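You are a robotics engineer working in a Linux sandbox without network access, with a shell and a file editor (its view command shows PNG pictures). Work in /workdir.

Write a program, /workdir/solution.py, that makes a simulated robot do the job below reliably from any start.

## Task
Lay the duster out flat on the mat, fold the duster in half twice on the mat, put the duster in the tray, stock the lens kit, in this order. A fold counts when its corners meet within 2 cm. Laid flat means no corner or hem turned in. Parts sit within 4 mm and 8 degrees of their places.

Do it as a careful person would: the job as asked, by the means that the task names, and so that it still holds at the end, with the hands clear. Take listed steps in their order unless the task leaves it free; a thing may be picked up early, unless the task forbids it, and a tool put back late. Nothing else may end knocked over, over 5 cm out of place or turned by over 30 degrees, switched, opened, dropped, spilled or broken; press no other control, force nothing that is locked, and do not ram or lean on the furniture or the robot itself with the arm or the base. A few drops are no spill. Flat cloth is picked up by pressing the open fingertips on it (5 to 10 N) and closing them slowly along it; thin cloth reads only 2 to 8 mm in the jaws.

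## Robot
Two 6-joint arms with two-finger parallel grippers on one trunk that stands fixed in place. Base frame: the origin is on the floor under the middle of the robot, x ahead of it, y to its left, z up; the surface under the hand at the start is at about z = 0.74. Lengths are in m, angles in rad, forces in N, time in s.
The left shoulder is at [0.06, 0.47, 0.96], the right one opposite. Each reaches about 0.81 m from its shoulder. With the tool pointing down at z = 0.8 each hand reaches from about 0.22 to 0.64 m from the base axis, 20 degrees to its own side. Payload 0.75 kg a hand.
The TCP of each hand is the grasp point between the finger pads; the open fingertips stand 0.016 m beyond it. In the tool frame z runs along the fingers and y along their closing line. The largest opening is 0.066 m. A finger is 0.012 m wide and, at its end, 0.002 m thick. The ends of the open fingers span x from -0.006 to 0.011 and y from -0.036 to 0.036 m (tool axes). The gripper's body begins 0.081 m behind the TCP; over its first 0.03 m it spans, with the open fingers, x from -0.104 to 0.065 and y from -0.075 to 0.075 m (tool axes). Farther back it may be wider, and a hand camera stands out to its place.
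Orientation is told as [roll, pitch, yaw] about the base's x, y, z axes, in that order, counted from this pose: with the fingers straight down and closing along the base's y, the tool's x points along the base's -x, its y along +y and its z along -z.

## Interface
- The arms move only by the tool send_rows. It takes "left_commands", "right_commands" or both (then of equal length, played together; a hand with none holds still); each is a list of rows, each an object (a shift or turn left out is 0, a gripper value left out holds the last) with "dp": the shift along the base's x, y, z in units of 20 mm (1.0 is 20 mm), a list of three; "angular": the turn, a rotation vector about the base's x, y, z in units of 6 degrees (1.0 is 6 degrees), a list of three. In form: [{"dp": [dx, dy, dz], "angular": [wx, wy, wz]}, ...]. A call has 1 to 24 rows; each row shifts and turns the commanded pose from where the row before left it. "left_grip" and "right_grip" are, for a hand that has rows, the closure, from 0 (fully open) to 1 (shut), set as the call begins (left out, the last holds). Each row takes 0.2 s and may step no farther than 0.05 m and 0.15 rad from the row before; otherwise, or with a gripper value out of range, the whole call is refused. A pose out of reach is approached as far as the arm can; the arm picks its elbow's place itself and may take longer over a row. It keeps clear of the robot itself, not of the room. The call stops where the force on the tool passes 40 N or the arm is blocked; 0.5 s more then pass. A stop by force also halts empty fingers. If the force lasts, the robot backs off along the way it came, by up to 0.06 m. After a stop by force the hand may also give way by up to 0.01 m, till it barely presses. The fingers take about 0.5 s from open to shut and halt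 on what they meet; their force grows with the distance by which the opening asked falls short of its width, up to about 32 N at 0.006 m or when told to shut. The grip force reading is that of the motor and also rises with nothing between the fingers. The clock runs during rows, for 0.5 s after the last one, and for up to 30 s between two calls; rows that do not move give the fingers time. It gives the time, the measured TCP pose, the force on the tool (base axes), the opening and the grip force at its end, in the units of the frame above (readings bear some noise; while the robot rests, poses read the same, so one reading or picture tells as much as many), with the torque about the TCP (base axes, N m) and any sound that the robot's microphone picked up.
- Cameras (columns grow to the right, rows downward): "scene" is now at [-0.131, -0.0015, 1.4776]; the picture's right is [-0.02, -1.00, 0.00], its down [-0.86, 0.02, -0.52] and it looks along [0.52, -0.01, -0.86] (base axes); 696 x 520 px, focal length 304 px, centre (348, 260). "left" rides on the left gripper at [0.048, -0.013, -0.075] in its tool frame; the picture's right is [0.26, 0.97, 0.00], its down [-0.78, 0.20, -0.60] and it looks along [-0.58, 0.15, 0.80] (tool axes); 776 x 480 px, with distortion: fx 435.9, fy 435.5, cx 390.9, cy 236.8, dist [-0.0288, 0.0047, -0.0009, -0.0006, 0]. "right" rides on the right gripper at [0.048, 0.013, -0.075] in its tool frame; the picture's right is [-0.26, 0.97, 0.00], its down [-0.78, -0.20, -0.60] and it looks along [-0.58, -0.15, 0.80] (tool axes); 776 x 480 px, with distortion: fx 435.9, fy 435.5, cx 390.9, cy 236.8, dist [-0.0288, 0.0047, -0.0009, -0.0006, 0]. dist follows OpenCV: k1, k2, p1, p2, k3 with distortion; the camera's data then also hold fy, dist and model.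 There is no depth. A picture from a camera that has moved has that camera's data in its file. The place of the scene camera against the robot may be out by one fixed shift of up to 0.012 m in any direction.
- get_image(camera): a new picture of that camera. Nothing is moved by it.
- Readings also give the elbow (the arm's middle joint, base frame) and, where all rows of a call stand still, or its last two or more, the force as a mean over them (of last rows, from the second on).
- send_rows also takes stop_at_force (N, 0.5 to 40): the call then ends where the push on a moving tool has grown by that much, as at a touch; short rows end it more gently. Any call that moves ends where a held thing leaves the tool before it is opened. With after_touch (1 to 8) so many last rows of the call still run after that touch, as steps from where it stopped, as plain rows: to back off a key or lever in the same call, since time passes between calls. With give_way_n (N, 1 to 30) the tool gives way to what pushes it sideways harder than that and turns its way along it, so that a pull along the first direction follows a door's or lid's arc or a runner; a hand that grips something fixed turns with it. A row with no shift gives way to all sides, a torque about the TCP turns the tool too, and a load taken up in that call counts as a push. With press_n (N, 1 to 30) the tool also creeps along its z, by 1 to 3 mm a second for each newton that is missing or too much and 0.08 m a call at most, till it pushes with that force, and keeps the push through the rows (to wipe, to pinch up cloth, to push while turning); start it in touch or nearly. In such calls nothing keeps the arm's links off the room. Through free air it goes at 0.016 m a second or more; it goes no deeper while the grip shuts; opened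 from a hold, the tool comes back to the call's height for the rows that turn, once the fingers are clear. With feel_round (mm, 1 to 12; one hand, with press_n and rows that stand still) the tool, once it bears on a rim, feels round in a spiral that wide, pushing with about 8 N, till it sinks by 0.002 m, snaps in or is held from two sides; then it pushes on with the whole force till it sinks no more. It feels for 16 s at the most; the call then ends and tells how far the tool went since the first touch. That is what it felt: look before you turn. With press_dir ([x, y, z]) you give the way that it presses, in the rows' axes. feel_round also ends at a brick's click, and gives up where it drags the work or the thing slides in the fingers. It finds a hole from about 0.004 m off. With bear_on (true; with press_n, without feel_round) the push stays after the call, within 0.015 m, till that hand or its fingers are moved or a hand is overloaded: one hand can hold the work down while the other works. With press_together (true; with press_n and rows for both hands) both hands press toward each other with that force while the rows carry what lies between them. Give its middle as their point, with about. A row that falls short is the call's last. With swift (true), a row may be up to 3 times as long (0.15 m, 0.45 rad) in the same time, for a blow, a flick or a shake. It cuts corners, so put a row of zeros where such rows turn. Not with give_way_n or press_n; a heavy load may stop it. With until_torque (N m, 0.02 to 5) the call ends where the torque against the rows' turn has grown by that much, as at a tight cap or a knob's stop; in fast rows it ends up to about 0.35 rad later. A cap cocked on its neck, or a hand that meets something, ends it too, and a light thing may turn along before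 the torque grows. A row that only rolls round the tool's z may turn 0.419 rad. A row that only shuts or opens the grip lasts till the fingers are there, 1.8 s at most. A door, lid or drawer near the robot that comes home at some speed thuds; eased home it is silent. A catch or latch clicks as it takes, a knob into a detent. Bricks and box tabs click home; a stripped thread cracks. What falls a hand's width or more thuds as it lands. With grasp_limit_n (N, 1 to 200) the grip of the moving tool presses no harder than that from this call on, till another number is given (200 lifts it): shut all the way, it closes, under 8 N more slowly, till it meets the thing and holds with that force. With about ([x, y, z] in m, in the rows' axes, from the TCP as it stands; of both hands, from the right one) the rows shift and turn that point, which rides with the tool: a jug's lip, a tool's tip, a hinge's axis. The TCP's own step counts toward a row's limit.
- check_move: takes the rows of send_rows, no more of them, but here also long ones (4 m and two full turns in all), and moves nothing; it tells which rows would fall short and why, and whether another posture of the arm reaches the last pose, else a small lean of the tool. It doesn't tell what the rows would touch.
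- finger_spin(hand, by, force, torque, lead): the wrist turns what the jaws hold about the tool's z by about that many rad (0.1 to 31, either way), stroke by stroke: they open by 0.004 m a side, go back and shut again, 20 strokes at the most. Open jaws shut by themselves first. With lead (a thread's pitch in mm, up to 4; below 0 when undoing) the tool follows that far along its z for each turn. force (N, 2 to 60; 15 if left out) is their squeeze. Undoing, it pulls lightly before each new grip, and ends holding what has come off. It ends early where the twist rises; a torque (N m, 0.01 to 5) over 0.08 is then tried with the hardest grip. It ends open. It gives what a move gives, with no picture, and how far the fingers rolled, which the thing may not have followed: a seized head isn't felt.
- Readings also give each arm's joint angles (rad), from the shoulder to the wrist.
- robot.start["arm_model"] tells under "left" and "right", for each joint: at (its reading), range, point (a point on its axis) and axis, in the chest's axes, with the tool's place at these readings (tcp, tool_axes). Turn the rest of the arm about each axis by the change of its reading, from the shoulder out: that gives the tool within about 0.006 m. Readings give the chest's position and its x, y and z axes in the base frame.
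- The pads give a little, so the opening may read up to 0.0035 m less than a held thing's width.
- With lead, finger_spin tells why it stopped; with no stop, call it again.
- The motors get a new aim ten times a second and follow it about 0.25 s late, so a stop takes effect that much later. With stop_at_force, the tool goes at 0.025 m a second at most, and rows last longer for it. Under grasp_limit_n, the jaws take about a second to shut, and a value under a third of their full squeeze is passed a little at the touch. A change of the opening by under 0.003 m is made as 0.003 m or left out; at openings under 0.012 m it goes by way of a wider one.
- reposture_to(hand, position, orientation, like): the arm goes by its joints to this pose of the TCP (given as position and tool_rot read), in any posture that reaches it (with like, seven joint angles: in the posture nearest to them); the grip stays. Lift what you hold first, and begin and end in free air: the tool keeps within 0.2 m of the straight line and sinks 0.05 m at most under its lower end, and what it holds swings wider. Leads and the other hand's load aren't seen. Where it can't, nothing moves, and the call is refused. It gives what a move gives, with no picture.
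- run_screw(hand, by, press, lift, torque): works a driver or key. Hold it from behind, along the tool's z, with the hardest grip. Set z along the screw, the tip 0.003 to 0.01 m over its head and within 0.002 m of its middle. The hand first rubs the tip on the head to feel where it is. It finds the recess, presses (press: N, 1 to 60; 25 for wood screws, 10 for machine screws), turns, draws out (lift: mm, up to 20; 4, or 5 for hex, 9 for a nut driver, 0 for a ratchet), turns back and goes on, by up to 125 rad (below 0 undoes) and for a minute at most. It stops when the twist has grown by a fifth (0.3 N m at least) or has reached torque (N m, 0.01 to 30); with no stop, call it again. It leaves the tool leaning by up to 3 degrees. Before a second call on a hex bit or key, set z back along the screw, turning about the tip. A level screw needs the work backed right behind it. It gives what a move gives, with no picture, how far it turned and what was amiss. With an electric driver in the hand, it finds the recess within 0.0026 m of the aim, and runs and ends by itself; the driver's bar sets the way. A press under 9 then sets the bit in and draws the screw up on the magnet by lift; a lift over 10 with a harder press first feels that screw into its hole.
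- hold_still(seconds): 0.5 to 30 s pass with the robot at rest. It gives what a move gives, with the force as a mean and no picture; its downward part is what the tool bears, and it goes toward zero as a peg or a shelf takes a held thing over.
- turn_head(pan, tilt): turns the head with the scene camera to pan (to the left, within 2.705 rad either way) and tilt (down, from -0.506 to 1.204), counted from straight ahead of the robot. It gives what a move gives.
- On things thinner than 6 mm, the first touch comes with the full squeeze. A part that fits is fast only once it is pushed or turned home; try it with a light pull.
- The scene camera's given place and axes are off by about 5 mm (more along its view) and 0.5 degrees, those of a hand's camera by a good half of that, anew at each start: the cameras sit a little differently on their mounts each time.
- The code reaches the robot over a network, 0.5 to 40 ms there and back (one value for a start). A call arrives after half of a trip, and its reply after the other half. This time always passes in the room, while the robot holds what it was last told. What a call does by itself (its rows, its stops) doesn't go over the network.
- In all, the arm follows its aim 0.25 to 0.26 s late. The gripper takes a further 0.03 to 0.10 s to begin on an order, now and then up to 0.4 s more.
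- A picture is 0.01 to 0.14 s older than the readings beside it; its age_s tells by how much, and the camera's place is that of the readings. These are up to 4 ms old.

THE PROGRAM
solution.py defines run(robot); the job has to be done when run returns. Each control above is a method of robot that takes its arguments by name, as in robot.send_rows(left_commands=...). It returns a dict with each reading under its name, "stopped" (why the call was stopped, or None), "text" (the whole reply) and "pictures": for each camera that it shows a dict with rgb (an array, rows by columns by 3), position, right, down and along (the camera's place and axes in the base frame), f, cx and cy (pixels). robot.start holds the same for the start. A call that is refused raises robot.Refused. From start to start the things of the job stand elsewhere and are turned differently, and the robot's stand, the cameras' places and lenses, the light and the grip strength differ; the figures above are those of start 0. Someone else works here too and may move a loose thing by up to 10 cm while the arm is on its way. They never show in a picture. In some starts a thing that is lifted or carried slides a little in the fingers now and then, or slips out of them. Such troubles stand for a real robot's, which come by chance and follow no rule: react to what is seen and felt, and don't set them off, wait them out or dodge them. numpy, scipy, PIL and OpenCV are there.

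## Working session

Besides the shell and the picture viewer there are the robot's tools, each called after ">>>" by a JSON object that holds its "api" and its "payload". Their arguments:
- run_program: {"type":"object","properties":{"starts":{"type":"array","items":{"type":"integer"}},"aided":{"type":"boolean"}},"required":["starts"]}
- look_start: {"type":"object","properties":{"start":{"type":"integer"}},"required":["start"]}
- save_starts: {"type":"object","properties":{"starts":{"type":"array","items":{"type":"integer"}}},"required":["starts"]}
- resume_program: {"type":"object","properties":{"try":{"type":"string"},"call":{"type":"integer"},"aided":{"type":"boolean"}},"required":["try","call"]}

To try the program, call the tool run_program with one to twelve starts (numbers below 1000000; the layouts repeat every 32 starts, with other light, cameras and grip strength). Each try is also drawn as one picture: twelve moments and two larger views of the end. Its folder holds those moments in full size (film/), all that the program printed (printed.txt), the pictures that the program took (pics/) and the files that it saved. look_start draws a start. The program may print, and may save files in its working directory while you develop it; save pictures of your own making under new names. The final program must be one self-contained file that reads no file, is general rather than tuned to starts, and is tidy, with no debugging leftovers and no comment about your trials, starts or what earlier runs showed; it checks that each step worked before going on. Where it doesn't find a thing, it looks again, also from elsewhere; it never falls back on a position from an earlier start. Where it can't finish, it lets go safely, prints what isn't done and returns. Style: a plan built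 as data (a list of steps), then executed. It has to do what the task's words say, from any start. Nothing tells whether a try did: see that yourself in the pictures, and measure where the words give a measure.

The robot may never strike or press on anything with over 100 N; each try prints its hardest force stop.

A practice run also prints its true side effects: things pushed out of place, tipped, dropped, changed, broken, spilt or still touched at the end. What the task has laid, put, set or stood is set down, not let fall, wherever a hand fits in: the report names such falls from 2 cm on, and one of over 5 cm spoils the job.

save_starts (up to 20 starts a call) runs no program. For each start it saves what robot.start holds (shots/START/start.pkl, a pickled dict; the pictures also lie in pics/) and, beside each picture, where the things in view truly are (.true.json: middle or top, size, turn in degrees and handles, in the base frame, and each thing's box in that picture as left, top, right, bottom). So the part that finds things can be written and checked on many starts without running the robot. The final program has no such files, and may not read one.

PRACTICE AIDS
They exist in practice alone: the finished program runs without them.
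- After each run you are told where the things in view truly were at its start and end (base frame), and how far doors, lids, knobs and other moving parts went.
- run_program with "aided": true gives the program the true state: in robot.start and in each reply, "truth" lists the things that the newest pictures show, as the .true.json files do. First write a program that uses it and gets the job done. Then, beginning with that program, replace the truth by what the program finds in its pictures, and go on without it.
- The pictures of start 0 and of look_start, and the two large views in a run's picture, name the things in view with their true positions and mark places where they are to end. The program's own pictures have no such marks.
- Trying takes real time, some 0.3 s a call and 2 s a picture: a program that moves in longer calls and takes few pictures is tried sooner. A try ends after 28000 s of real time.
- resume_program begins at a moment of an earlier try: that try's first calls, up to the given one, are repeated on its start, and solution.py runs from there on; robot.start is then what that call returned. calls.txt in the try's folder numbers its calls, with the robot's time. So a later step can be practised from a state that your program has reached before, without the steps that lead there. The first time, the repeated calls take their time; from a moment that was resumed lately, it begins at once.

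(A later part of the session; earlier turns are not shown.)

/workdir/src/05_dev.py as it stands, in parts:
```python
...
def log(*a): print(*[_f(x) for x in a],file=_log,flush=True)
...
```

View /workdir/pics/a.png

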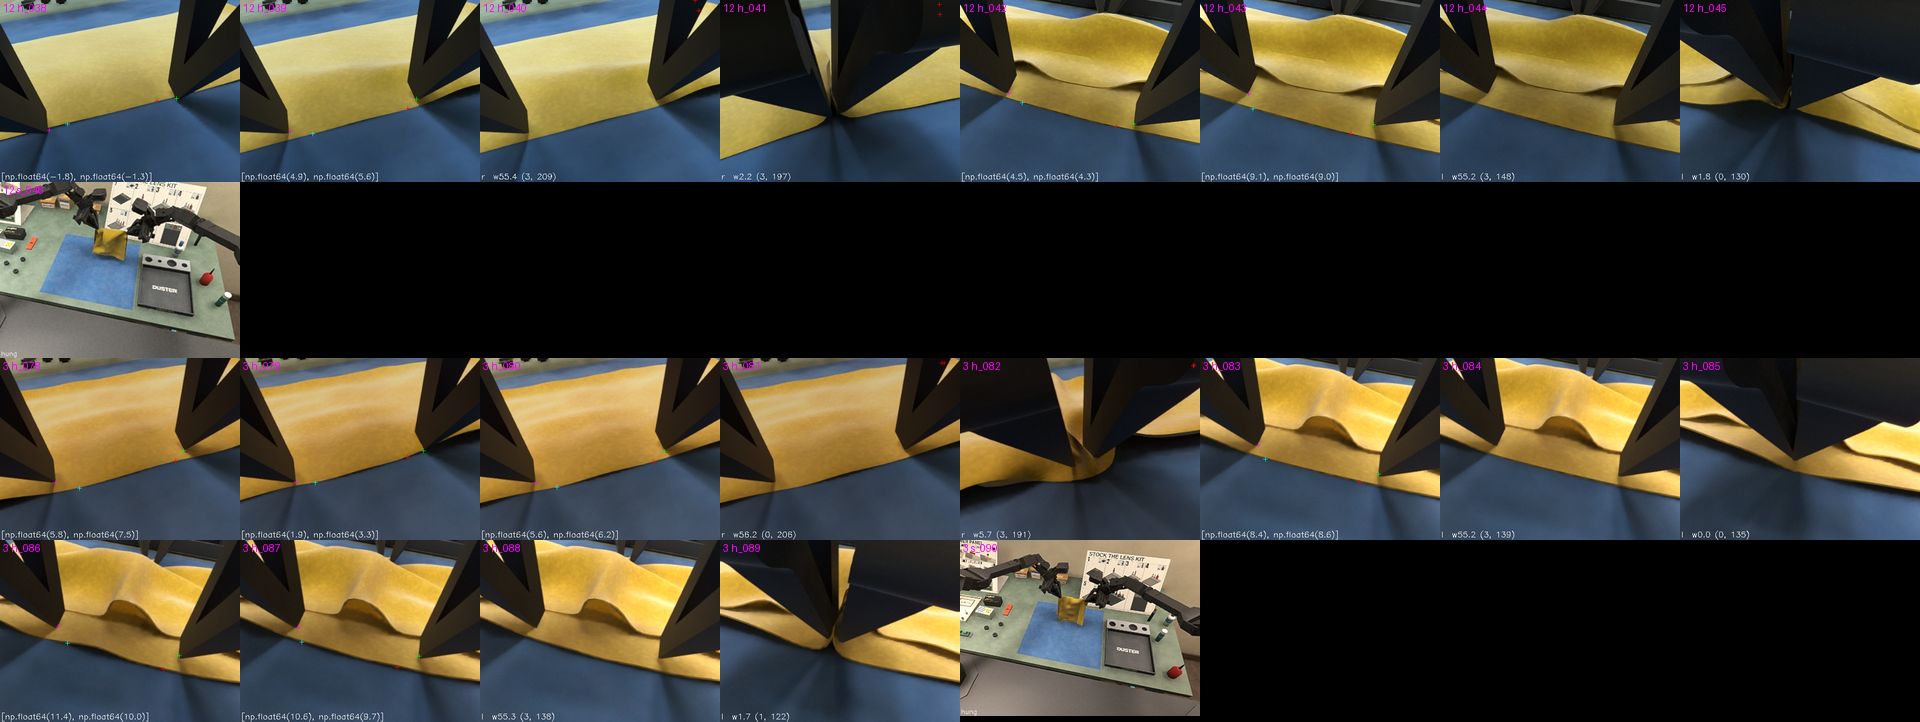

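```bash
cd /workdir && for f in y0 y1 y2 y3 z7 z8; do echo "#### $f $(wc -l < dev/$f.py)"; grep -v '^\s*$' dev/$f.py | cut -c1-190 | head -24; done; for r in 040 041 042 043 044 049 050 051 052 053 054 056 057 058 059 061 062 063 064; do echo "$r $(grep -h '^SPREAD\|^RESULT\|^SHUT' runs/${r}_start1/log.txt | tail -3 | cut -c1-100 | sed 's/^\(SHUT [^[]*\).*/\1/' | tr '\n' '|')"; done
```

```text
#### y0 8
def spread_of():
    c=own(); return (np.linalg.norm(c[:,None,:2]-c[:,:2],axis=2).max()*1000).round(), ((c-[*c[0,:2],TABLE])*1000).round().astype(int).tolist()
def carry_in(rig,mat,w,course=[(0.03,0.79),(0.2,0.82),(0.5,0.82),(0.8,0.805),(0.95,0.78),(1,0.76)],lean=None):
    goal=mat+[-0.06,-0.325]; end=goal+[0,-0.079+0.015]; p=rig.tips('right')[:2]
    for share,z in course:
        rig.move({'right':tips_at(p+share*(end-p),z,0,w[1],lean)},step=0.015)
        if share in (0.2,0.8): sv(rig,str(share)); log('SPREAD',spread_of())
    rig.stay(RIGHT,grip={'right':0.015}); rig.rise(RIGHT,0.88); rig.park(); sv(rig); log('SPREAD',spread_of(),TRUTH['duster']['centre'],TRUTH['duster']['top_z'])
#### y1 19
def clamp(rig,hand,edge,outward,wrist,opening=0.045,step_up=0.003,out=0.008):
    touch_down(rig,{hand:edge+outward*(out-opening/2)},{hand:wrist},opening)
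    sign=-np.sign(rig.tool(hand)[1][:2,1]@outward)
    def roll(w): return sign*min(20,np.degrees(np.arcsin(min(1,step_up/w))))
    rock(rig,{hand:roll(opening)},2); rock(rig,{hand:roll(opening)},1)
    inner=rig.tips(hand)[:2]-outward*opening/2
    for width in np.r_[np.arange(opening-0.007,0.005,-0.007),0]:
        way=(inner+outward*width/2-rig.tips(hand)[:2])@outward*outward
        spin=at(towards(rig.pose(hand)[3]),0)*np.radians(roll(width+1e-4)-roll_of(rig,hand))
        way=at(way,0)-np.cross(spin,FINGERTIP*rig.tool(hand)[1][:,2])
        rig.send({hand:[(way/2,spin/2)]*2+[(np.zeros(3),np.zeros(3))]},grip={hand:width},**PRESS)
        if width<0.032: hp(rig,hand,f'{roll_of(rig,hand):.1f}/{roll(width+1e-4):.1f}')
    rig.stay([hand],grip={hand:0},grasp_limit_n=30,**PRESS)
def run(robot):
    rig,mat=resumed(robot); sheet=sheet_seen(rig,mat,'twice'); log('SPREAD',spread_of())
    fl,fr,nr,nl=sheet.corners; edge=(fr+nr)/2; out=towards(heading(fr-nr)-90)
    w=wrist_for('right',edge-0.015*out,heading(fr-nr),20)[1:]
    rig.move({'right':tips_at(edge,0.88,*w)})
    clamp(rig,'right',edge,out,w); log('SPREAD',spread_of()); carry_in(rig,mat,w)
#### y2 23
def trail2(rig, along, end, way, run, wrists, over=8, gather=0.025):
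    right, line = rig.tips("right")[:2], (rig.tips("left") - rig.tips("right"))[:2]
    width, begun = norm(line) + 0.002, heading(line)
    stations = [crest_poses(right, begun, width, 0.92, wrists)]
    stations += [crest_poses(right + share * (end - run * way - right), begun + share * (along - begun), width, 0.92, wrists) for share in np.linspace(0, 1, 7)[1:]]
    rig.move({hand: [station[hand] for station in stations] for hand in HANDS}, step=0.025)
    log("SPREAD hung", spread_of(), span(rig), width)
    course = [(1, 0.145, 0), (0.75, 0.118, 5), (0.45, 0.075, 12), (0.2, 0.035, 18), (0, 0.014, 20)]
    stations = [crest_poses(end - share * run * way, along, width, TABLE + height, wrists, -tilt * way * over / 20) for share, height, tilt in course]
    rig.move({hand: [station[hand] for station in stations] for hand in HANDS}, step=0.015)
    sv(rig,'down'); log("SPREAD down", spread_of(), span(rig))
    last=crest_poses(end, along, width-gather, TABLE + 0.010, wrists, -way * over)
    rig.move(last,step=0.01); rig.settle(last, 0.004)
    sv(rig,'gathered'); hp(rig,'right'); log("SPREAD gathered", spread_of(), span(rig))
    rig.stay(HANDS, grip=dict.fromkeys(HANDS, 0.02))
    rig.shift({hand: at(0.02 * way, 0.01) for hand in HANDS}, step=0.01)
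    rig.rise(HANDS, 0.86)
def run(robot):
    rig,mat=resumed(robot)
    trail2(rig, 90, np.array([mat[0] - 0.13, 0.016]), towards(180), 0.2, {"left": (-180, -36), "right": (0, 36)})
    sheet=sheet_seen(rig,mat,'twice'); sv(rig); log('SPREAD',spread_of(),TRUTH['duster']['top_z'])
    fl,fr,nr,nl=sheet.corners; edge=(nl+nr)/2
    pose=viewpoint(edge,TABLE,0,15); rig.move({'right':[np.r_[pose[:2],0.88,pose[3:]],pose]},grip={'right':FULL_OPENING}); save('h',rig.look('right').rgb)
#### y3 10
def run(robot):
    rig,mat=resumed(robot); print(robot.start['truth'][0] if 0 else TRUTH.get('duster'))
    W={"left": (-180, -36), "right": (0, 36)}
    right, line = rig.tips("right")[:2], (rig.tips("left") - rig.tips("right"))[:2]
    width, begun = norm(line) + 0.002, heading(line)
    sv(rig,'closed'); log('C',own())
    for z in (0.77,0.80,0.84,0.88,0.92):
        rig.move(crest_poses(right, begun, width, z, W),step=0.015); sv(rig,str(z)); log('C',z,own(),span(rig))
    for h in HANDS: save('h',rig.look(h).rgb)
    s=stretch(rig,0.14); sv(rig,'stretched'); log('C',own(),span(rig))
#### z7 26
MAXCALLS[0]=200
def run(robot):
    rig,mat=resumed(robot)
    sheet=sheet_seen(rig,mat,'twice'); fl,fr,nr,nl=sheet.corners
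    along=heading(fl-fr); across=towards(along); ahead=towards(along-90)
    wrists = {"left": (along - 180, 35), "right": (along, 35)}
    pts={'left':nl-0.022*across,'right':nr+0.022*across}
    views=look_closely(rig,{h:pts[h] for h in HANDS},wrists)
    for h in HANDS: save('h',views[h].rgb)
    edge={h:border_in(views[h],pts[h]+0.005*ahead,-ahead,TABLE+0.004) for h in HANDS}; log('EDGE',pts,edge)
    O=0.044
    touch_down(rig,{h:edge[h]+(O/2-0.008)*ahead for h in HANDS},wrists,O,0.004)
    for h in HANDS: hp(rig,h)
    begun={h:rig.tips(h)[:2] for h in HANDS}
    for o in (0.036,0.028,0.02,0.013):
        rig.shift({h:at(begun[h]+(O-o)/2*ahead-rig.tips(h)[:2],0) for h in HANDS},rows=2,grip=dict.fromkeys(HANDS,o),**PRESS)
        log('STEP',o,[(rig.tips(h)[:2]-begun[h])*1000 for h in HANDS],spread_of())
        if o in (0.028,0.013):
            for h in HANDS: hp(rig,h)
    rig.stay(HANDS,grip=dict.fromkeys(HANDS,0),grasp_limit_n=30); rig.stay(HANDS,rows=2)
    for h in HANDS: hp(rig,h)
    sv(rig); log('MARK',_calls[0],spread_of())
    goal=mat+[-0.06,-0.325]
    W={"left": (-180, -35), "right": (0, 35)}
#### z8 16
MAXCALLS[0]=200
def run(robot):
    rig,mat=resumed(robot); R=['right']
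    sheet=sheet_seen(rig,mat,'twice'); fl,fr,nr,nl=sheet.corners
    inward=unit(fl-nr); h=heading(inward)
    wrist=(h-90,0) if MODE=='A' else (h,0)
    view=look_closely(rig,{'right':nr},{'right':wrist})['right']; save('h',view.rgb)
    tip=corner_in(view,nr,-inward)
    O=0.044 if MODE=='A' else 0.056
    spot=tip+(O/2-0.008)*inward if MODE=='A' else tip+0.016*inward
    touch_down(rig,{'right':spot},{'right':wrist},O,0.004)
    shut_on(rig,R); log('MARK',_calls[0],spread_of())
    goal=mat+[-0.06,-0.325]; p=rig.tips('right')[:2]; end=goal+[0.068,-0.060]
    for q,z,t in [(p+[-0.005,-0.005],0.785,0),(p+[-0.02,-0.05],0.81,20),(goal+[-0.08,0.04],0.815,50),(goal+[-0.04,-0.012],0.81,75),(goal+[0.02,-0.042],0.795,90),(end,0.757,90)]:
        rig.move({'right':tips_at(q,z,wrist[0]+t,0)},step=0.015); sv(rig,str(z)); log('SPREAD',spread_of(),rig.width('right'))
    rig.stay(R,grip={'right':0.02}); rig.rise(R,0.88); rig.park(); sv(rig); log('SPREAD',spread_of(),TRUTH['duster'])
040 SPREAD [190.0, [[0.409, 0.048, 0.744], [0.418, 0.04, 0.757], [0.497, -0.12, 0.745], [0.47, -0.078, 0|SPREAD [183.0, [[0.406, 0.041, 0.744], [0.416, 0.031, 0.756], [0.497, -0.118, 0.745], [0.468, -0.078|SPREAD [183.0, [[0.406, 0.041, 0.744], [0.416, 0.032, 0.756], [0.497, -0.118, 0.745], [0.468, -0.078|
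041 SPREAD [47.0, [[0.461, -0.05, 0.745], [0.439, -0.047, 0.745], [0.473, -0.079, 0.746], [0.461, -0.053|SPREAD [48.0, [[0.46, -0.052, 0.745], [0.437, -0.049, 0.745], [0.473, -0.08, 0.746], [0.46, -0.055, |SPREAD [48.0, [[0.46, -0.052, 0.745], [0.437, -0.049, 0.745], [0.473, -0.08, 0.746], [0.459, -0.055,|
042 SPREAD [51.0, [[0, 0, 0], [-34, 24, 0], [4, -10, 2], [1, 0, 3]]]|SPREAD [54.0, [[0, 0, 4], [-32, 28, 4], [4, -12, 5], [0, 1, 7]]]|SPREAD [54.0, [[0, 0, 4], [-33, 25, 4], [6, -13, 7], [1, 0, 10]]] [0.401, -0.154, 0.749] 0.776|
043 SPREAD [41.0, [[0, 0, 0], [-22, -3, 0], [-40, 8, 0], [-2, -4, 11]]]|SPREAD [38.0, [[0, 0, 0], [-22, -3, 0], [-37, 9, 0], [-1, -4, 10]]]|SPREAD [38.0, [[0, 0, 0], [-22, -3, 0], [-37, 9, 0], [-1, -4, 10]]] [0.321, 0.081, 0.747] 0.776|
044 SPREAD [68.0, [[0, 0, 0], [-27, 15, 0], [11, -41, 0], [6, -22, 1]]]|SPREAD [150.0, [[0, 0, 0], [-35, 1, 0], [52, -121, 4], [51, -102, 14]]]|SPREAD [148.0, [[0, 0, 14], [-41, 3, 0], [61, -104, 4], [52, -84, 10]]] [0.396, -0.102, 0.755] 0.785|
049 SHUT left |SHUT right |SPREAD [62.0, [[0, 0, 0], [14, -60, 1], [-17, -12, 4], [-2, 0, 4]]]|
050 SHUT left |SHUT right |SPREAD [82.0, [[0, 0, 0], [47, 45, 0], [44, 49, 0], [81, -15, 1]]]|
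051 SHUT left |SHUT right |RESULT 0.016 [[0.575, 0.009, 0.744], [0.347, 0.148, 0.741], [0.646, 0.138, 0.742], [0.656, 0.169, 0.|
052 SHUT left |SHUT right |RESULT -0.01 [[0.286, 0.162, 0.747], [0.292, 0.165, 0.747], [0.604, 0.162, 0.742], [0.602, 0.164, 0.|
053 SHUT left |SHUT right |SPREAD [31.0, [[0, 0, 0], [-3, -16, 0], [5, -2, 5], [4, 14, 6]]]|
054 SHUT left |SHUT right |SPREAD [115.0, [[0, 0, 1], [39, 25, 1], [46, 2, 33], [115, 4, 5]]]|
056 SHUT left |SHUT right |SPREAD [128.0, [[0, 0, 0], [54, 35, 2], [55, -27, 32], [127, -14, 6]]]|
057 SHUT right |
058 SHUT left |
059 SHUT right |SPREAD [103.0, [[0, 0, 3], [29, 24, 0], [85, -11, 2], [103, -7, 6]]]|
061 SHUT left |SHUT right |SPREAD [90.0, [[0, 0, 0], [-3, 8, 0], [55, -9, 10], [81, -25, 5]]]|
062 SPREAD tilt 40 [36.0, [[0, 0, 63], [-15, 0, 86], [21, 5, 81], [15, 1, 68]]] 0.092|SPREAD hung [44.0, [[0, 0, 32], [-23, 1, 48], [21, 4, 48], [18, -1, 34]]] 0.1226|SPREAD [18.0, [[0, 0, 0], [-16, -9, 0], [-7, 1, 5], [-1, 0, 3]]]|
063 SHUT left |SPREAD [9.0, [[0, 0, 1], [0, -4, 0], [-6, 3, 7], [1, 4, 4]]]|
064 SPREAD [59.0, [[0, 0, 4], [-36, -38, 4], [-39, 21, 4], [-1, 2, 9]]]|
```

```bash
cd /workdir && cat > dev/f2.py <<'E'
import sys,re,ast,glob,numpy as np
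for f in sorted(glob.glob(f'/workdir/runs/{sys.argv[1]}_start*/log.txt')):
    L=open(f).read().split('\n'); on=False
    for l in L:
        if l.startswith('STEP'):
            on='again' in l; c0=None
            if on: print('==',f.split('/')[-2])
        if not on: continue
        m=re.search(r'\[\[[-\d., ]+\](, \[[-\d., ]+\]){3}\]',l)
        if not m or not l.startswith(('TOP once','SHUT','SLID','HUNG','DOWN','LIFT')): continue
        c=np.array(ast.literal_eval(m[0]))
        if c0 is None:
            c0=c; far=np.argsort(-c[:,0])[:2]; near=np.argsort(c[:,0])[:2]
            far=far[np.argsort(c[far,2])]; near=np.array([k for a in far for k in near if abs(a-k)%2==1 and a+k!=3 or 0]) if 0 else near[np.argsort(c[near,2])]
            order=[far[0],near[0],far[1],near[1]]; print('  order',order,'start',((c[order]-[c[:,0].mean(),c[:,1].mean(),0.741])*1000).round().astype(int).tolist()); continue
        if l.startswith(('HUNG','DOWN')): print('  ',l[:4],((c[order]-c.mean(0))*1000).round().astype(int).tolist())
        else: print('  ',l[:15].split('[')[0],((c-c0)[order,:2]*1000).round().astype(int).tolist())
E
python3 dev/f2.py 071 | sed 's/np.int64//g'
```

```text
== 071_start0
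  order [(1), (0), (2), (3)] start [[157, 2, 0], [-159, -2, 3], [158, -1, 3], [-156, 1, 3]]
   SHUT 340 right  [[0, -8], [-1, -8], [-8, -10], [10, -12]]
   SLID  [[0, -8], [-1, -8], [-8, -10], [24, -10]]
   SHUT 364 left 0 [[-14, -1], [22, 7], [-15, -4], [33, 0]]
   HUNG [[12, 4, -2], [-4, 3, -3], [22, -8, 2], [-31, 1, 4]]
   DOWN [[0, 12, -2], [1, -7, -1], [4, -1, 4], [-4, -5, -2]]
== 071_start1
  order [(0), (3), (1), (2)] start [[160, 4, 0], [-155, -5, 3], [153, 1, 10], [-158, 0, 5]]
== 071_start12
  order [(0), (1), (3), (2)] start [[159, -3, 0], [-158, 1, 3], [156, 0, 12], [-157, 2, 5]]
   SHUT 192 right  [[-3, -9], [1, -11], [-1, -12], [1, -13]]
   SLID  [[-3, -9], [1, -11], [-4, -13], [14, -10]]
   SHUT 213 left 0 [[-23, 5], [19, -2], [-13, -2], [20, -3]]
   HUNG [[5, 4, -1], [-17, 0, 8], [32, -9, -6], [-18, 6, 1]]
   DOWN [[0, 6, -3], [-17, 7, -4], [15, -9, 9], [3, -5, -4]]
== 071_start14
  order [(3), (2), (0), (1)] start [[159, -1, 1], [-159, 4, 2], [158, -3, 2], [-156, 1, 3]]
   SHUT 329 right  [[0, -9], [0, -7], [-3, -11], [8, -9]]
   SLID  [[0, -9], [0, -7], [-5, -10], [19, -9]]
   SHUT 353 left 0 [[-15, -1], [20, 6], [-15, -3], [27, 1]]
   HUNG [[-6, 3, -4], [-9, 5, -4], [25, -6, -3], [-12, -1, 11]]
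   DOWN [[1, 8, 2], [0, 2, 0], [5, -9, 1], [-5, -1, -3]]
== 071_start2
  order [(1), (2), (0), (3)] start [[157, 0, 3], [-159, -2, 4], [156, -1, 4], [-155, 3, 5]]
== 071_start2
  order [(1), (2), (0), (3)] start [[157, 0, 3], [-159, -2, 4], [156, -1, 4], [-155, 3, 5]]
== 071_start2
  order [(1), (2), (0), (3)] start [[157, 0, 3], [-159, -2, 4], [156, -1, 4], [-155, 3, 5]]
== 071_start2
  order [(1), (2), (0), (3)] start [[157, 0, 3], [-159, -2, 4], [156, -1, 4], [-155, 3, 5]]
== 071_start2
  order [(1), (2), (0), (3)] start [[157, 0, 3], [-159, -2, 4], [156, -1, 4], [-155, 3, 5]]
== 071_start2
  order [(1), (2), (0), (3)] start [[157, 0, 3], [-159, -2, 4], [156, -1, 4], [-155, 3, 5]]
== 071_start3
  order [(0), (2), (1), (3)] start [[157, -1, 8], [-156, -1, 4], [155, 0, 8], [-157, 2, 8]]
   SHUT 423 right  [[-5, -11], [-2, -8], [0, -9], [10, -10]]
   SLID  [[-6, -10], [-1, -8], [0, -9], [26, -8]]
   SHUT 441 left 0 [[-13, -5], [-2, -8], [-7, -5], [21, -9]]
   SHUT 455 left 0 [[-23, 5], [6, -3], [-24, 4], [28, -4]]
   HUNG [[17, -4, 1], [-15, -2, -17], [11, 12, 16], [-15, -6, 0]]
   DOWN [[2, -6, 4], [15, 1, -6], [-17, 4, 7], [-1, 0, -6]]
== 071_start5
  order [(0), (3), (1), (2)] start [[160, 7, 0], [-156, 7, 0], [155, -5, 5], [-158, -8, 6]]
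   SHUT 212 right  [[-1, -7], [1, -10], [-1, -6], [2, -10]]
   SLID  [[-1, -7], [1, -10], [-5, -6], [12, -4]]
   SHUT 234 left 0 [[-12, 0], [20, 1], [-11, 0], [14, 2]]
   HUNG [[-7, 4, -4], [-7, 1, -3], [29, -4, 5], [-15, -2, 0]]
   DOWN [[1, 9, -2], [1, -2, -1], [-1, -2, 3], [-1, -4, -2]]
== 071_start6
  order [(0), (1), (3), (2)] start [[162, -2, 0], [-154, 0, 7], [151, 2, 9], [-157, 0, 8]]
   SHUT 491 right  [[-1, -10], [1, -8], [-6, -14], [3, -10]]
   SLID  [[-1, -10], [2, -8], [-10, -17], [16, -9]]
   SHUT 513 left 0 [[-14, -4], [22, 4], [-19, -11], [28, 0]]
   HUNG [[6, 3, -6], [-8, -2, -3], [17, -4, 9], [-14, 3, 1]]
   DOWN [[4, 4, 0], [3, -5, -4], [-5, -3, 8], [-2, 4, -3]]
```

```bash
cd /workdir && ls src dev && wc -l src/* && cat build.sh
```

```text
dev:
air.py
c.py
cal.py
e1.py
e2.py
e3.py
e4.py
e5.py
e6.py
e7.py
e8.py
f2.py
grid.py
grips.py
hang.py
job1.py
k1.py
k2.py
l.sh
lays.py
lib0.py
lib1.py
lib2.py
lib3.py
m.py
mont.py
off.py
pick.py
r.sh
slide.py
sq.py
t1.py
tri.py
vis1.py
w1.py
x1.py
x2.py
x3.py
x4.py
x5.py
x6.py
x7.py
xl.py
y0.py
y1.py
y2.py
y3.py
y4.py
y5.py
y6.py
y7.py
z1.py
z2.py
z3.py
z4.py
z5.py
z6.py
z7.py
z8.py

src:
05_dev.py
10_geometry.py
20_pictures.py
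25_fitting.py
30_arms.py
40_pinch.py
50_spread.py
60_fold.py
75_kitsight.py
80_kit.py
85_tray.py
90_plan.py
   72 src/05_dev.py
  135 src/10_geometry.py
  161 src/20_pictures.py
   54 src/25_fitting.py
  200 src/30_arms.py
  263 src/40_pinch.py
  429 src/50_spread.py
  171 src/60_fold.py
  175 src/75_kitsight.py
  251 src/80_kit.py
   47 src/85_tray.py
   57 src/90_plan.py
 2015 total
#!/bin/bash
# usage: build.sh [extra files] : development build
cd /workdir; cat src/05_dev.py src/[1-9]*.py "$@" > solution.py; echo; echo 'run = dev(run)' >> solution.py; python3 -m py_compile solution.py && echo built
```

```bash
cd /workdir && cat src/00* src/05* src/10* src/20* 2>/dev/null
```

```text
import time, pickle, traceback
import numpy as np, cv2
_T0=time.time(); _log=open('log.txt','w'); _N=[0]; TRUTH={}; _calls=[0]; MAXCALLS=[150]
def _f(x):
    if isinstance(x,np.ndarray): return np.round(x,3).tolist()
    if isinstance(x,(float,np.floating)): return round(float(x),4)
    if isinstance(x,(list,tuple)): return [_f(y) for y in x]
    if isinstance(x,dict): return {k:_f(y) for k,y in x.items()}
    return x
def log(*a): print(*[_f(x) for x in a],file=_log,flush=True)
def show(rig,hands):
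    L=rig.state
    log('  >',_calls[0],L['time'],*[f"{h[0]} {_f(rig.pose(h)[:3])} {rig.pose(h)[3:].round().astype(int).tolist()} F{L[h+'_contact_force']} w{L[h+'_width']}/{L[h+'_grip_force']}" for h in hands],(L['stopped'] or '')[:100],'SHORT '+L['text'][L['text'].find('short by')-90:][:160].replace('\n',' ') if 'short by' in L['text'] else '')
def save(name,rgb,marks=(),text='',scale=1):
    im=cv2.resize(np.ascontiguousarray(rgb),None,fx=scale,fy=scale,interpolation=cv2.INTER_CUBIC)
    for i,m in enumerate(marks):
        if np.abs(m).max()<1e4: cv2.drawMarker(im,tuple(int(round((v+0.5)*scale)) for v in m),[(255,0,255),(0,255,0),(255,0,0),(0,255,255)][i%4],0,9,1)
    if im.shape[:2]==(480,776): im=np.ascontiguousarray(im[::-1,::-1])
    cv2.putText(im,text,(2,im.shape[0]-6),0,0.5,(255,255,255))
    _N[0]+=1; cv2.imwrite(f'{name}_{_N[0]:03d}.png',im[...,::-1]); log('  pic',f'{name}_{_N[0]:03d}',text,'rt',round(time.time()-_T0))
def dump(name,obj): pickle.dump(obj,open(f'{name}_{_N[0]:03d}.pkl','wb'))
class Spy:
    def __init__(s,r): s._r=r; s.start=r.start; s.Refused=r.Refused; s._t(r.start)
    def _t(s,o):
        for t in o.get('truth') or []: TRUTH[t['name']+('2' if t['name']=='tray' and 'top' in t else '')]=t
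    def __getattr__(s,k):
        def f(**kw):
            _calls[0]+=1; assert _calls[0]<MAXCALLS[0],'too many calls'; o=getattr(s._r,k)(**kw); s._t(o); return o
        return f
def dev(fn):
    def run(robot):
        try: fn(Spy(robot))
        except Exception: log(traceback.format_exc()); print('EXC')
    return run
def own(): return np.array(TRUTH['duster']['own_corners']) if 'duster' in TRUTH else np.zeros((0,3))
def off_corner(p):
    c=own()
    if not len(c): return None
    d=np.linalg.norm(c[:,:len(p)]-p,axis=1); return (int(d.argmin()),round(d.min()*1000))
def hp(rig,h,text=''):
    v=rig.look(h); p,a=rig.tool(h); w=rig.width(h)/2; im=v.rgb.copy()
    for c in own(): cv2.drawMarker(im,tuple(int(x) for x in np.clip(v.project(c),-999,999)),(255,0,0),0,9,1)
    save('h',np.ascontiguousarray(im[::-1,::-1][130:480,160:620]),text=f"{h[0]} {text} w{rig.width(h)*1000:.1f} {off_corner(rig.tips(h))}")
def vp(view,chart,text,marks=()):
    im=chart.rgb.copy(); t=TRUTH.get('duster')
    for i,c in enumerate(own()): cv2.circle(im,tuple(int(round(x)) for x in chart.pixels(view.on_plane(view.project(c)))),2,(255,0,0),-1)
    log('TOP',text,t and (t['own_corners'],t['lies_open'],t['top_z']))
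    save('v',im,[chart.pixels(m) for m in marks],f"{text} {t and t['lies_open']}")
def _dots(v,pts,im,col):
    for q in v.project(np.array(pts)): cv2.circle(im,tuple(np.clip(q,-999,1999).round().astype(int).tolist()),1,col,-1)
def kp(v,p,foot,axis,text):
    im=(255*(v.rgb/255.)**0.7).astype(np.uint8); front,side,d,h=[a[0] for a in facing(v,foot[None],axis[None])]
    z,r,sl,_=p.slices(0.004).T; g=np.arccos(np.clip((r+sl*(h-z))/d,-1,1))
    pts=[foot+zz*axis+rr*(np.cos(a)*front+np.sin(a)*side) for sg in (1,-1) for zz,rr,a in zip(z,r,sg*g)]
    pts+=[foot+zz*axis+rr*(np.cos(a)*front+np.sin(a)*side) for zz,rr in [(0,p.radius)]+[(b[0],b[2]) for b in p.bands] for a in np.linspace(-1.1,1.1,7)]
    _dots(v,pts,im,(0,255,0)); save('k',im,text=text); log('KP',p.name,text)
def kr(v,rack,text):
    im=v.rgb.copy(); _dots(v,placed(rack_edges(0),rack)[0],im,(255,0,255)); save('k',im,text=text); log('KR',rack,text)
def true_gap(p):
    if p.name not in TRUTH or 'tray' not in TRUTH: return None
    tr=TRUTH['tray']; yaw=tr['yaw']+90; r0=np.r_[np.array(tr['centre'][:2])+0.108*towards(yaw),RACK_TOP,yaw]; t=TRUTH[p.name]
    return ((hole_of(p,r0)-np.r_[t['centre'][:2],t['foot_top_z'][0]])*1000).round(),t['tilt']
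def sv(rig,t=''): save('s',rig.look('scene').rgb[120:400,200:580],scale=1.5,text=t)
def spread_of():
    c=own()
    if not len(c): return None
    return (np.linalg.norm(c[:,None,:2]-c[:,:2],axis=2).max()*1000).round(), ((c-[*c[0,:2],TABLE])*1000).round().astype(int).tolist()
def gaps():
    c=own()
    if not len(c): return None
    d=np.linalg.norm(c[:,None,:2]-c[:,:2],axis=2); return (np.sort(d,axis=1)[:,1:].max(0)*1000).round().tolist(), TRUTH['duster']['lies_open'], TRUTH['duster']['top_z']
def sv2(rig,t=''): save('s',rig.look('scene').rgb[0:360,170:530],text=t)
"""Spread the duster, fold it twice, lay it in the tray and stock the lens kit.

Lengths are in metres, angles in degrees, places in the base frame.  A hand's
pose is (x, y, z, yaw, lean_x, lean_y): the jaws close at right angles to the
heading yaw, and the fingers lean from straight down towards (lean_x, lean_y).
"""
from dataclasses import dataclass
from functools import partial
from itertools import permutations

import cv2
import numpy as np
from numpy.linalg import norm
from scipy.ndimage import gaussian_filter1d, minimum_filter1d
from scipy.optimize import least_squares
from scipy.spatial.transform import Rotation

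HANDS = ("left", "right")
SIDE_OF = {"left": 1, "right": -1}
SHOULDER = {"left": np.array([0.06, 0.47, 0.96]), "right": np.array([0.06, -0.47, 0.96])}
UPPER_ARM, FOREARM, WRIST_TO_TCP = 0.3059, 0.3, 0.2
FINGERTIP, FULL_OPENING = 0.016, 0.066
PARKED = {"left": (0.25, 0.45, 1.05, -10, 10, 0), "right": (0.25, -0.33, 1.05, 30, 9, 5)}
POSE_SCALE = np.array([1, 1, 1, 0.002, 0.002, 0.002])
UP = np.array([0.0, 0.0, 1.0])
FINGERS_DOWN = np.diag([-1.0, 1.0, -1.0])

TABLE = 0.741
MAT_HALF = np.array([0.19, 0.20])
SIDE = 0.316


class Failed(Exception):
    """A step could not be done."""


# ---------------------------------------------------------------- geometry

def unit(v):
    return np.asarray(v, float) / norm(v)


def heading(v):
    return np.degrees(np.arctan2(v[1], v[0]))


def towards(angle):
    return np.array([np.cos(np.radians(angle)), np.sin(np.radians(angle))])


def wrap(angle):
    return (angle + 180) % 360 - 180


def at(p, z):
    return np.array([p[0], p[1], z], float)


def bearing(hand, p):
    return heading((p[0] - SHOULDER[hand][0], p[1] - SHOULDER[hand][1]))


def turn(rotvec):
    return Rotation.from_rotvec(rotvec).as_matrix()


def turn_between(a, b):
    return Rotation.from_matrix(b @ a.T).as_rotvec()


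def leaning(lean_x, lean_y):
    return turn(np.radians([lean_y, -lean_x, 0]))


def tool_axes(yaw, lean_x, lean_y):
    return leaning(lean_x, lean_y) @ turn(UP * np.radians(yaw)) @ FINGERS_DOWN


def lowest_edge(axes):
    """Where the fingertips first meet the table, from the TCP."""
    return axes @ [np.interp(-axes[2, 0], [-0.15, 0.15], [-0.003, 0.0075]), 0, FINGERTIP]


def tips_at(p, z, yaw, tilt=0, lean=None):
    """The pose with the fingertips over p at height z, tilted towards the heading lean (or yaw)."""
    wrist = np.r_[yaw, tilt * towards(yaw if lean is None else lean)]
    return np.r_[at(p, z) - lowest_edge(tool_axes(*wrist)), wrist]


def posture(hand, p, axes):
    """Joint angles (rad) for a pose, and the tool's twist per radian of each joint."""
    shoulder, along = SHOULDER[hand], axes[:, 2]
    wrist = p - WRIST_TO_TCP * along
    span = wrist - shoulder
    length = np.clip(norm(span), 0.05, UPPER_ARM + FOREARM - 1e-4)
    outward = unit(at(span, 0))
    sideways = np.cross(UP, outward)
    lean = np.arctan2(span @ outward, span[2]) - np.arccos(
        (UPPER_ARM ** 2 + length ** 2 - FOREARM ** 2) / (2 * UPPER_ARM * length))
    bend = np.arccos((length ** 2 - UPPER_ARM ** 2 - FOREARM ** 2) / (2 * UPPER_ARM * FOREARM))
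    elbow = shoulder + UPPER_ARM * (outward * np.sin(lean) + UP * np.cos(lean))
    forearm = outward * np.sin(lean + bend) + UP * np.cos(lean + bend)
    hinge = unit(np.cross(forearm, along) + 1e-9)
    angles = np.array([
        np.arctan2(span[1], span[0]), lean, bend,
        np.arctan2(sideways @ along, np.cross(sideways, forearm) @ along),
        np.arccos(np.clip(forearm @ along, -1, 1)),
        np.arctan2(np.cross(hinge, axes[:, 1]) @ along, hinge @ axes[:, 1])])
    about = np.array([UP, sideways, sideways, forearm, hinge, along])
    levers = p - np.array([shoulder, shoulder, elbow, wrist, wrist, wrist])
    return angles, np.c_[about, np.cross(about, levers)].T


def reachable(hand, pose, least_bend=0.4):
    """Whether a pose keeps clear of joint limits, full stretch and a straight wrist."""
    angles, _ = posture(hand, np.asarray(pose[:3], float), tool_axes(*pose[3:]))
    roll = 2.7 if pose[2] > 0.9 else 1.5
    return bool(np.all(angles > [-1.7, -1.5, least_bend, -roll, 0.22, -2.85])
                and np.all(angles < [1.7, 1.37, 2.45, roll, 2.05, 2.85]))


def leant(pose, lean):
    """The pose with that much more lean, turned about the fingertips."""
    wrist = pose[3:] + np.r_[0, lean]
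    return np.r_[pose[:3] + FINGERTIP * (tool_axes(*pose[3:]) - tool_axes(*wrist))[:, 2], wrist]


def within_reach(hand, pose):
    """The pose with the least added lean at which it is reachable; high up, with room to spare."""
    outward = towards(bearing(hand, pose))
    for least_bend in (np.interp(pose[2], [0.83, 0.95], [0.4, 0.75]), 0.55, 0.4, 0.25):
        for extra in sorted(range(-40, 82, 2), key=abs):
            if reachable(hand, leant(pose, extra * outward), least_bend):
                return leant(pose, extra * outward)
    return pose


# ---------------------------------------------------------------- pictures

@dataclass
class View:
    """A picture with its camera; the columns of axes are right, down and along."""
    rgb: np.ndarray
    position: np.ndarray
    axes: np.ndarray
    lens: np.ndarray
    distortion: np.ndarray

    @classmethod
    def of(cls, picture):
        lens = [[picture["f"], 0, picture["cx"] - 0.5],
                [0, picture.get("fy", picture["f"]), picture["cy"] - 0.5], [0, 0, 1]]
        return cls(np.ascontiguousarray(picture["rgb"]), np.array(picture["position"], float),
                   np.column_stack([picture["right"], picture["down"], picture["along"]]),
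                   np.array(lens, float), np.array(picture.get("dist", np.zeros(5)), float))

    def moved(self, twist, pivot):
        rotation = turn(twist[:3])
        return View(self.rgb, pivot + twist[3:] + rotation @ (self.position - pivot),
                    rotation @ self.axes, self.lens, self.distortion)

    def in_frame(self, origin, axes):
        return View(self.rgb, (self.position - origin) @ axes, axes.T @ self.axes, self.lens, self.distortion)

    def project(self, points):
        local = (np.asarray(points, float) - self.position) @ self.axes
        depth = np.maximum(local[..., 2], 1e-4)
        x, y = local[..., 0] / depth, local[..., 1] / depth
        k1, k2, p1, p2, k3 = self.distortion
        r2 = np.minimum(x * x + y * y, 3)
        gain = 1 + r2 * (k1 + r2 * (k2 + r2 * k3))
        x, y = (x * gain + 2 * p1 * x * y + p2 * (r2 + 2 * x * x),
                y * gain + 2 * p2 * x * y + p1 * (r2 + 2 * y * y))
        return np.stack([x, y], -1) * self.lens.diagonal()[:2] + self.lens[:2, 2]

    def rays(self, pixels):
        pixels = np.asarray(pixels, float)
        flat = cv2.undistortPoints(pixels.reshape(-1, 1, 2), self.lens, self.distortion)
        return flat.reshape(pixels.shape) @ self.axes[:, :2].T + self.axes[:, 2]

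    def on_plane(self, pixels, z=TABLE):
        rays = self.rays(pixels)
        return self.position + rays * (z - self.position[2]) / rays[..., 2:]

    def from_above(self, centre, half, cell, z=TABLE):
        """The plane at height z round centre, as a map with +x up and +y to the left."""
        steps = half - (np.arange(round(2 * half / cell)) + 0.5) * cell
        grid = np.stack(np.broadcast_arrays(centre[0] + steps[:, None], centre[1] + steps, z), -1)
        pixels = np.clip(self.project(grid), -1e4, 1e4).astype(np.float32)
        return Map(cv2.remap(self.rgb, pixels[..., 0], pixels[..., 1], cv2.INTER_CUBIC),
                   np.asarray(centre[:2]) + half - cell / 2, cell)


@dataclass
class Map:
    rgb: np.ndarray
    origin: np.ndarray
    cell: float

    def places(self, pixels):
        return self.origin - np.asarray(pixels)[..., ::-1] * self.cell

    def pixels(self, places):
        return ((self.origin - np.asarray(places)[..., :2]) / self.cell)[..., ::-1]


def channels(rgb):
    return cv2.split(cv2.GaussianBlur(rgb, (0, 0), 0.8).astype(np.float32) + 1)


def grown(mask, size):
    return cv2.dilate(mask.astype(np.uint8), np.ones((size, size))) > 0


def opened(mask, size):
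    return cv2.morphologyEx(mask.astype(np.uint8), cv2.MORPH_OPEN, np.ones((size, size))) > 0


def largest(mask):
    count, labels, stats, _ = cv2.connectedComponentsWithStats(mask.astype(np.uint8))
    return labels == 1 + np.argmax(stats[1:, 4]) if count > 1 else mask


def pixels_of(mask):
    return np.argwhere(mask)[:, ::-1].astype(float)


def sample(mask, pixels):
    """The mask's values at these pixels; False outside the picture."""
    columns, rows = np.moveaxis(np.clip(np.round(pixels), -1, mask.shape[::-1]).astype(int) + 1, -1, 0)
    return np.pad(mask, 1)[rows, columns]


def duster_mask(rgb):
    r, g, b = channels(rgb)
    return (r - b > 0.30 * r) & (r > g) & (g > 0.62 * r) & (g - b > 0.2 * r) & (r > 50)


def yellower_than_walls(rgb):
    """The duster against the room, whose walls take on the camera's colour cast."""
    r, g, b = channels(rgb)
    yellow = (g - b) / (g + b + 20)
    warm = (r > 0.98 * g) & (g > 0.62 * r)
    return warm & (yellow > np.percentile(yellow[warm & (g > 45)], 35) + 0.12)


@dataclass
class Tip:
    """A convex corner of the cloth's outline."""
    point: np.ndarray
    outward: np.ndarray
    angle: float


def outline_of(chart, mask, spacing=0.002):
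    """The mask's outer border as evenly spaced places."""
    contours, _ = cv2.findContours(mask.astype(np.uint8), cv2.RETR_EXTERNAL, cv2.CHAIN_APPROX_NONE)
    border = chart.places(max(contours, key=len)[:, 0])
    border = gaussian_filter1d(border, 1.5, axis=0, mode="wrap")
    border = np.vstack([border, border[:1]])
    along = np.r_[0, np.cumsum(norm(np.diff(border, axis=0), axis=1))]
    even = np.arange(0, along[-1], spacing)
    return np.column_stack([np.interp(even, along, coordinate) for coordinate in border.T])


def tips_of(outline, arm=13, bluntest=140):
    """The corners of an outline, each measured between the points arm steps before and after it."""
    before, after = np.roll(outline, arm, 0) - outline, np.roll(outline, -arm, 0) - outline
    sense = np.sign(cv2.contourArea(outline.astype(np.float32), oriented=True))
    angles = sense * (heading(before.T) - heading(after.T)) % 360
    sharpest = minimum_filter1d(angles, arm + 1, mode="wrap")
    return [Tip(outline[i], -unit(unit(before[i]) + unit(after[i])), angles[i])
            for i in np.flatnonzero((angles == sharpest) & (angles < bluntest))]


def mat_mask(rgb):
    r, g, b = channels(rgb)
    return largest(opened((b > 1.08 * g) & (b > 1.3 * r) & (b > 50), 3))


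def mat_border(rgb):
    """Pixels where the mat meets the bare table."""
    r, g, b = channels(rgb)
    mat = mat_mask(rgb)
    bare = opened((g > 1.03 * b) & (g > 0.97 * r) & (g > 60), 5)
    border = mat & grown(~mat, 3) & grown(bare, 9) & ~grown(duster_mask(rgb), 17)
    pixels = pixels_of(border)
    return pixels[::max(1, len(pixels) // 150)]


def off_border(view, pixels, mat):
    """How far, in pixels, seen points are from the mat's outline."""
    points = view.on_plane(pixels)
    gap = np.max(np.abs(points[:, :2] - mat) - MAT_HALF, axis=1)
    sight = points - view.position
    return gap * view.lens[0, 0] * -sight[:, 2] / np.sum(sight ** 2, axis=1)
```

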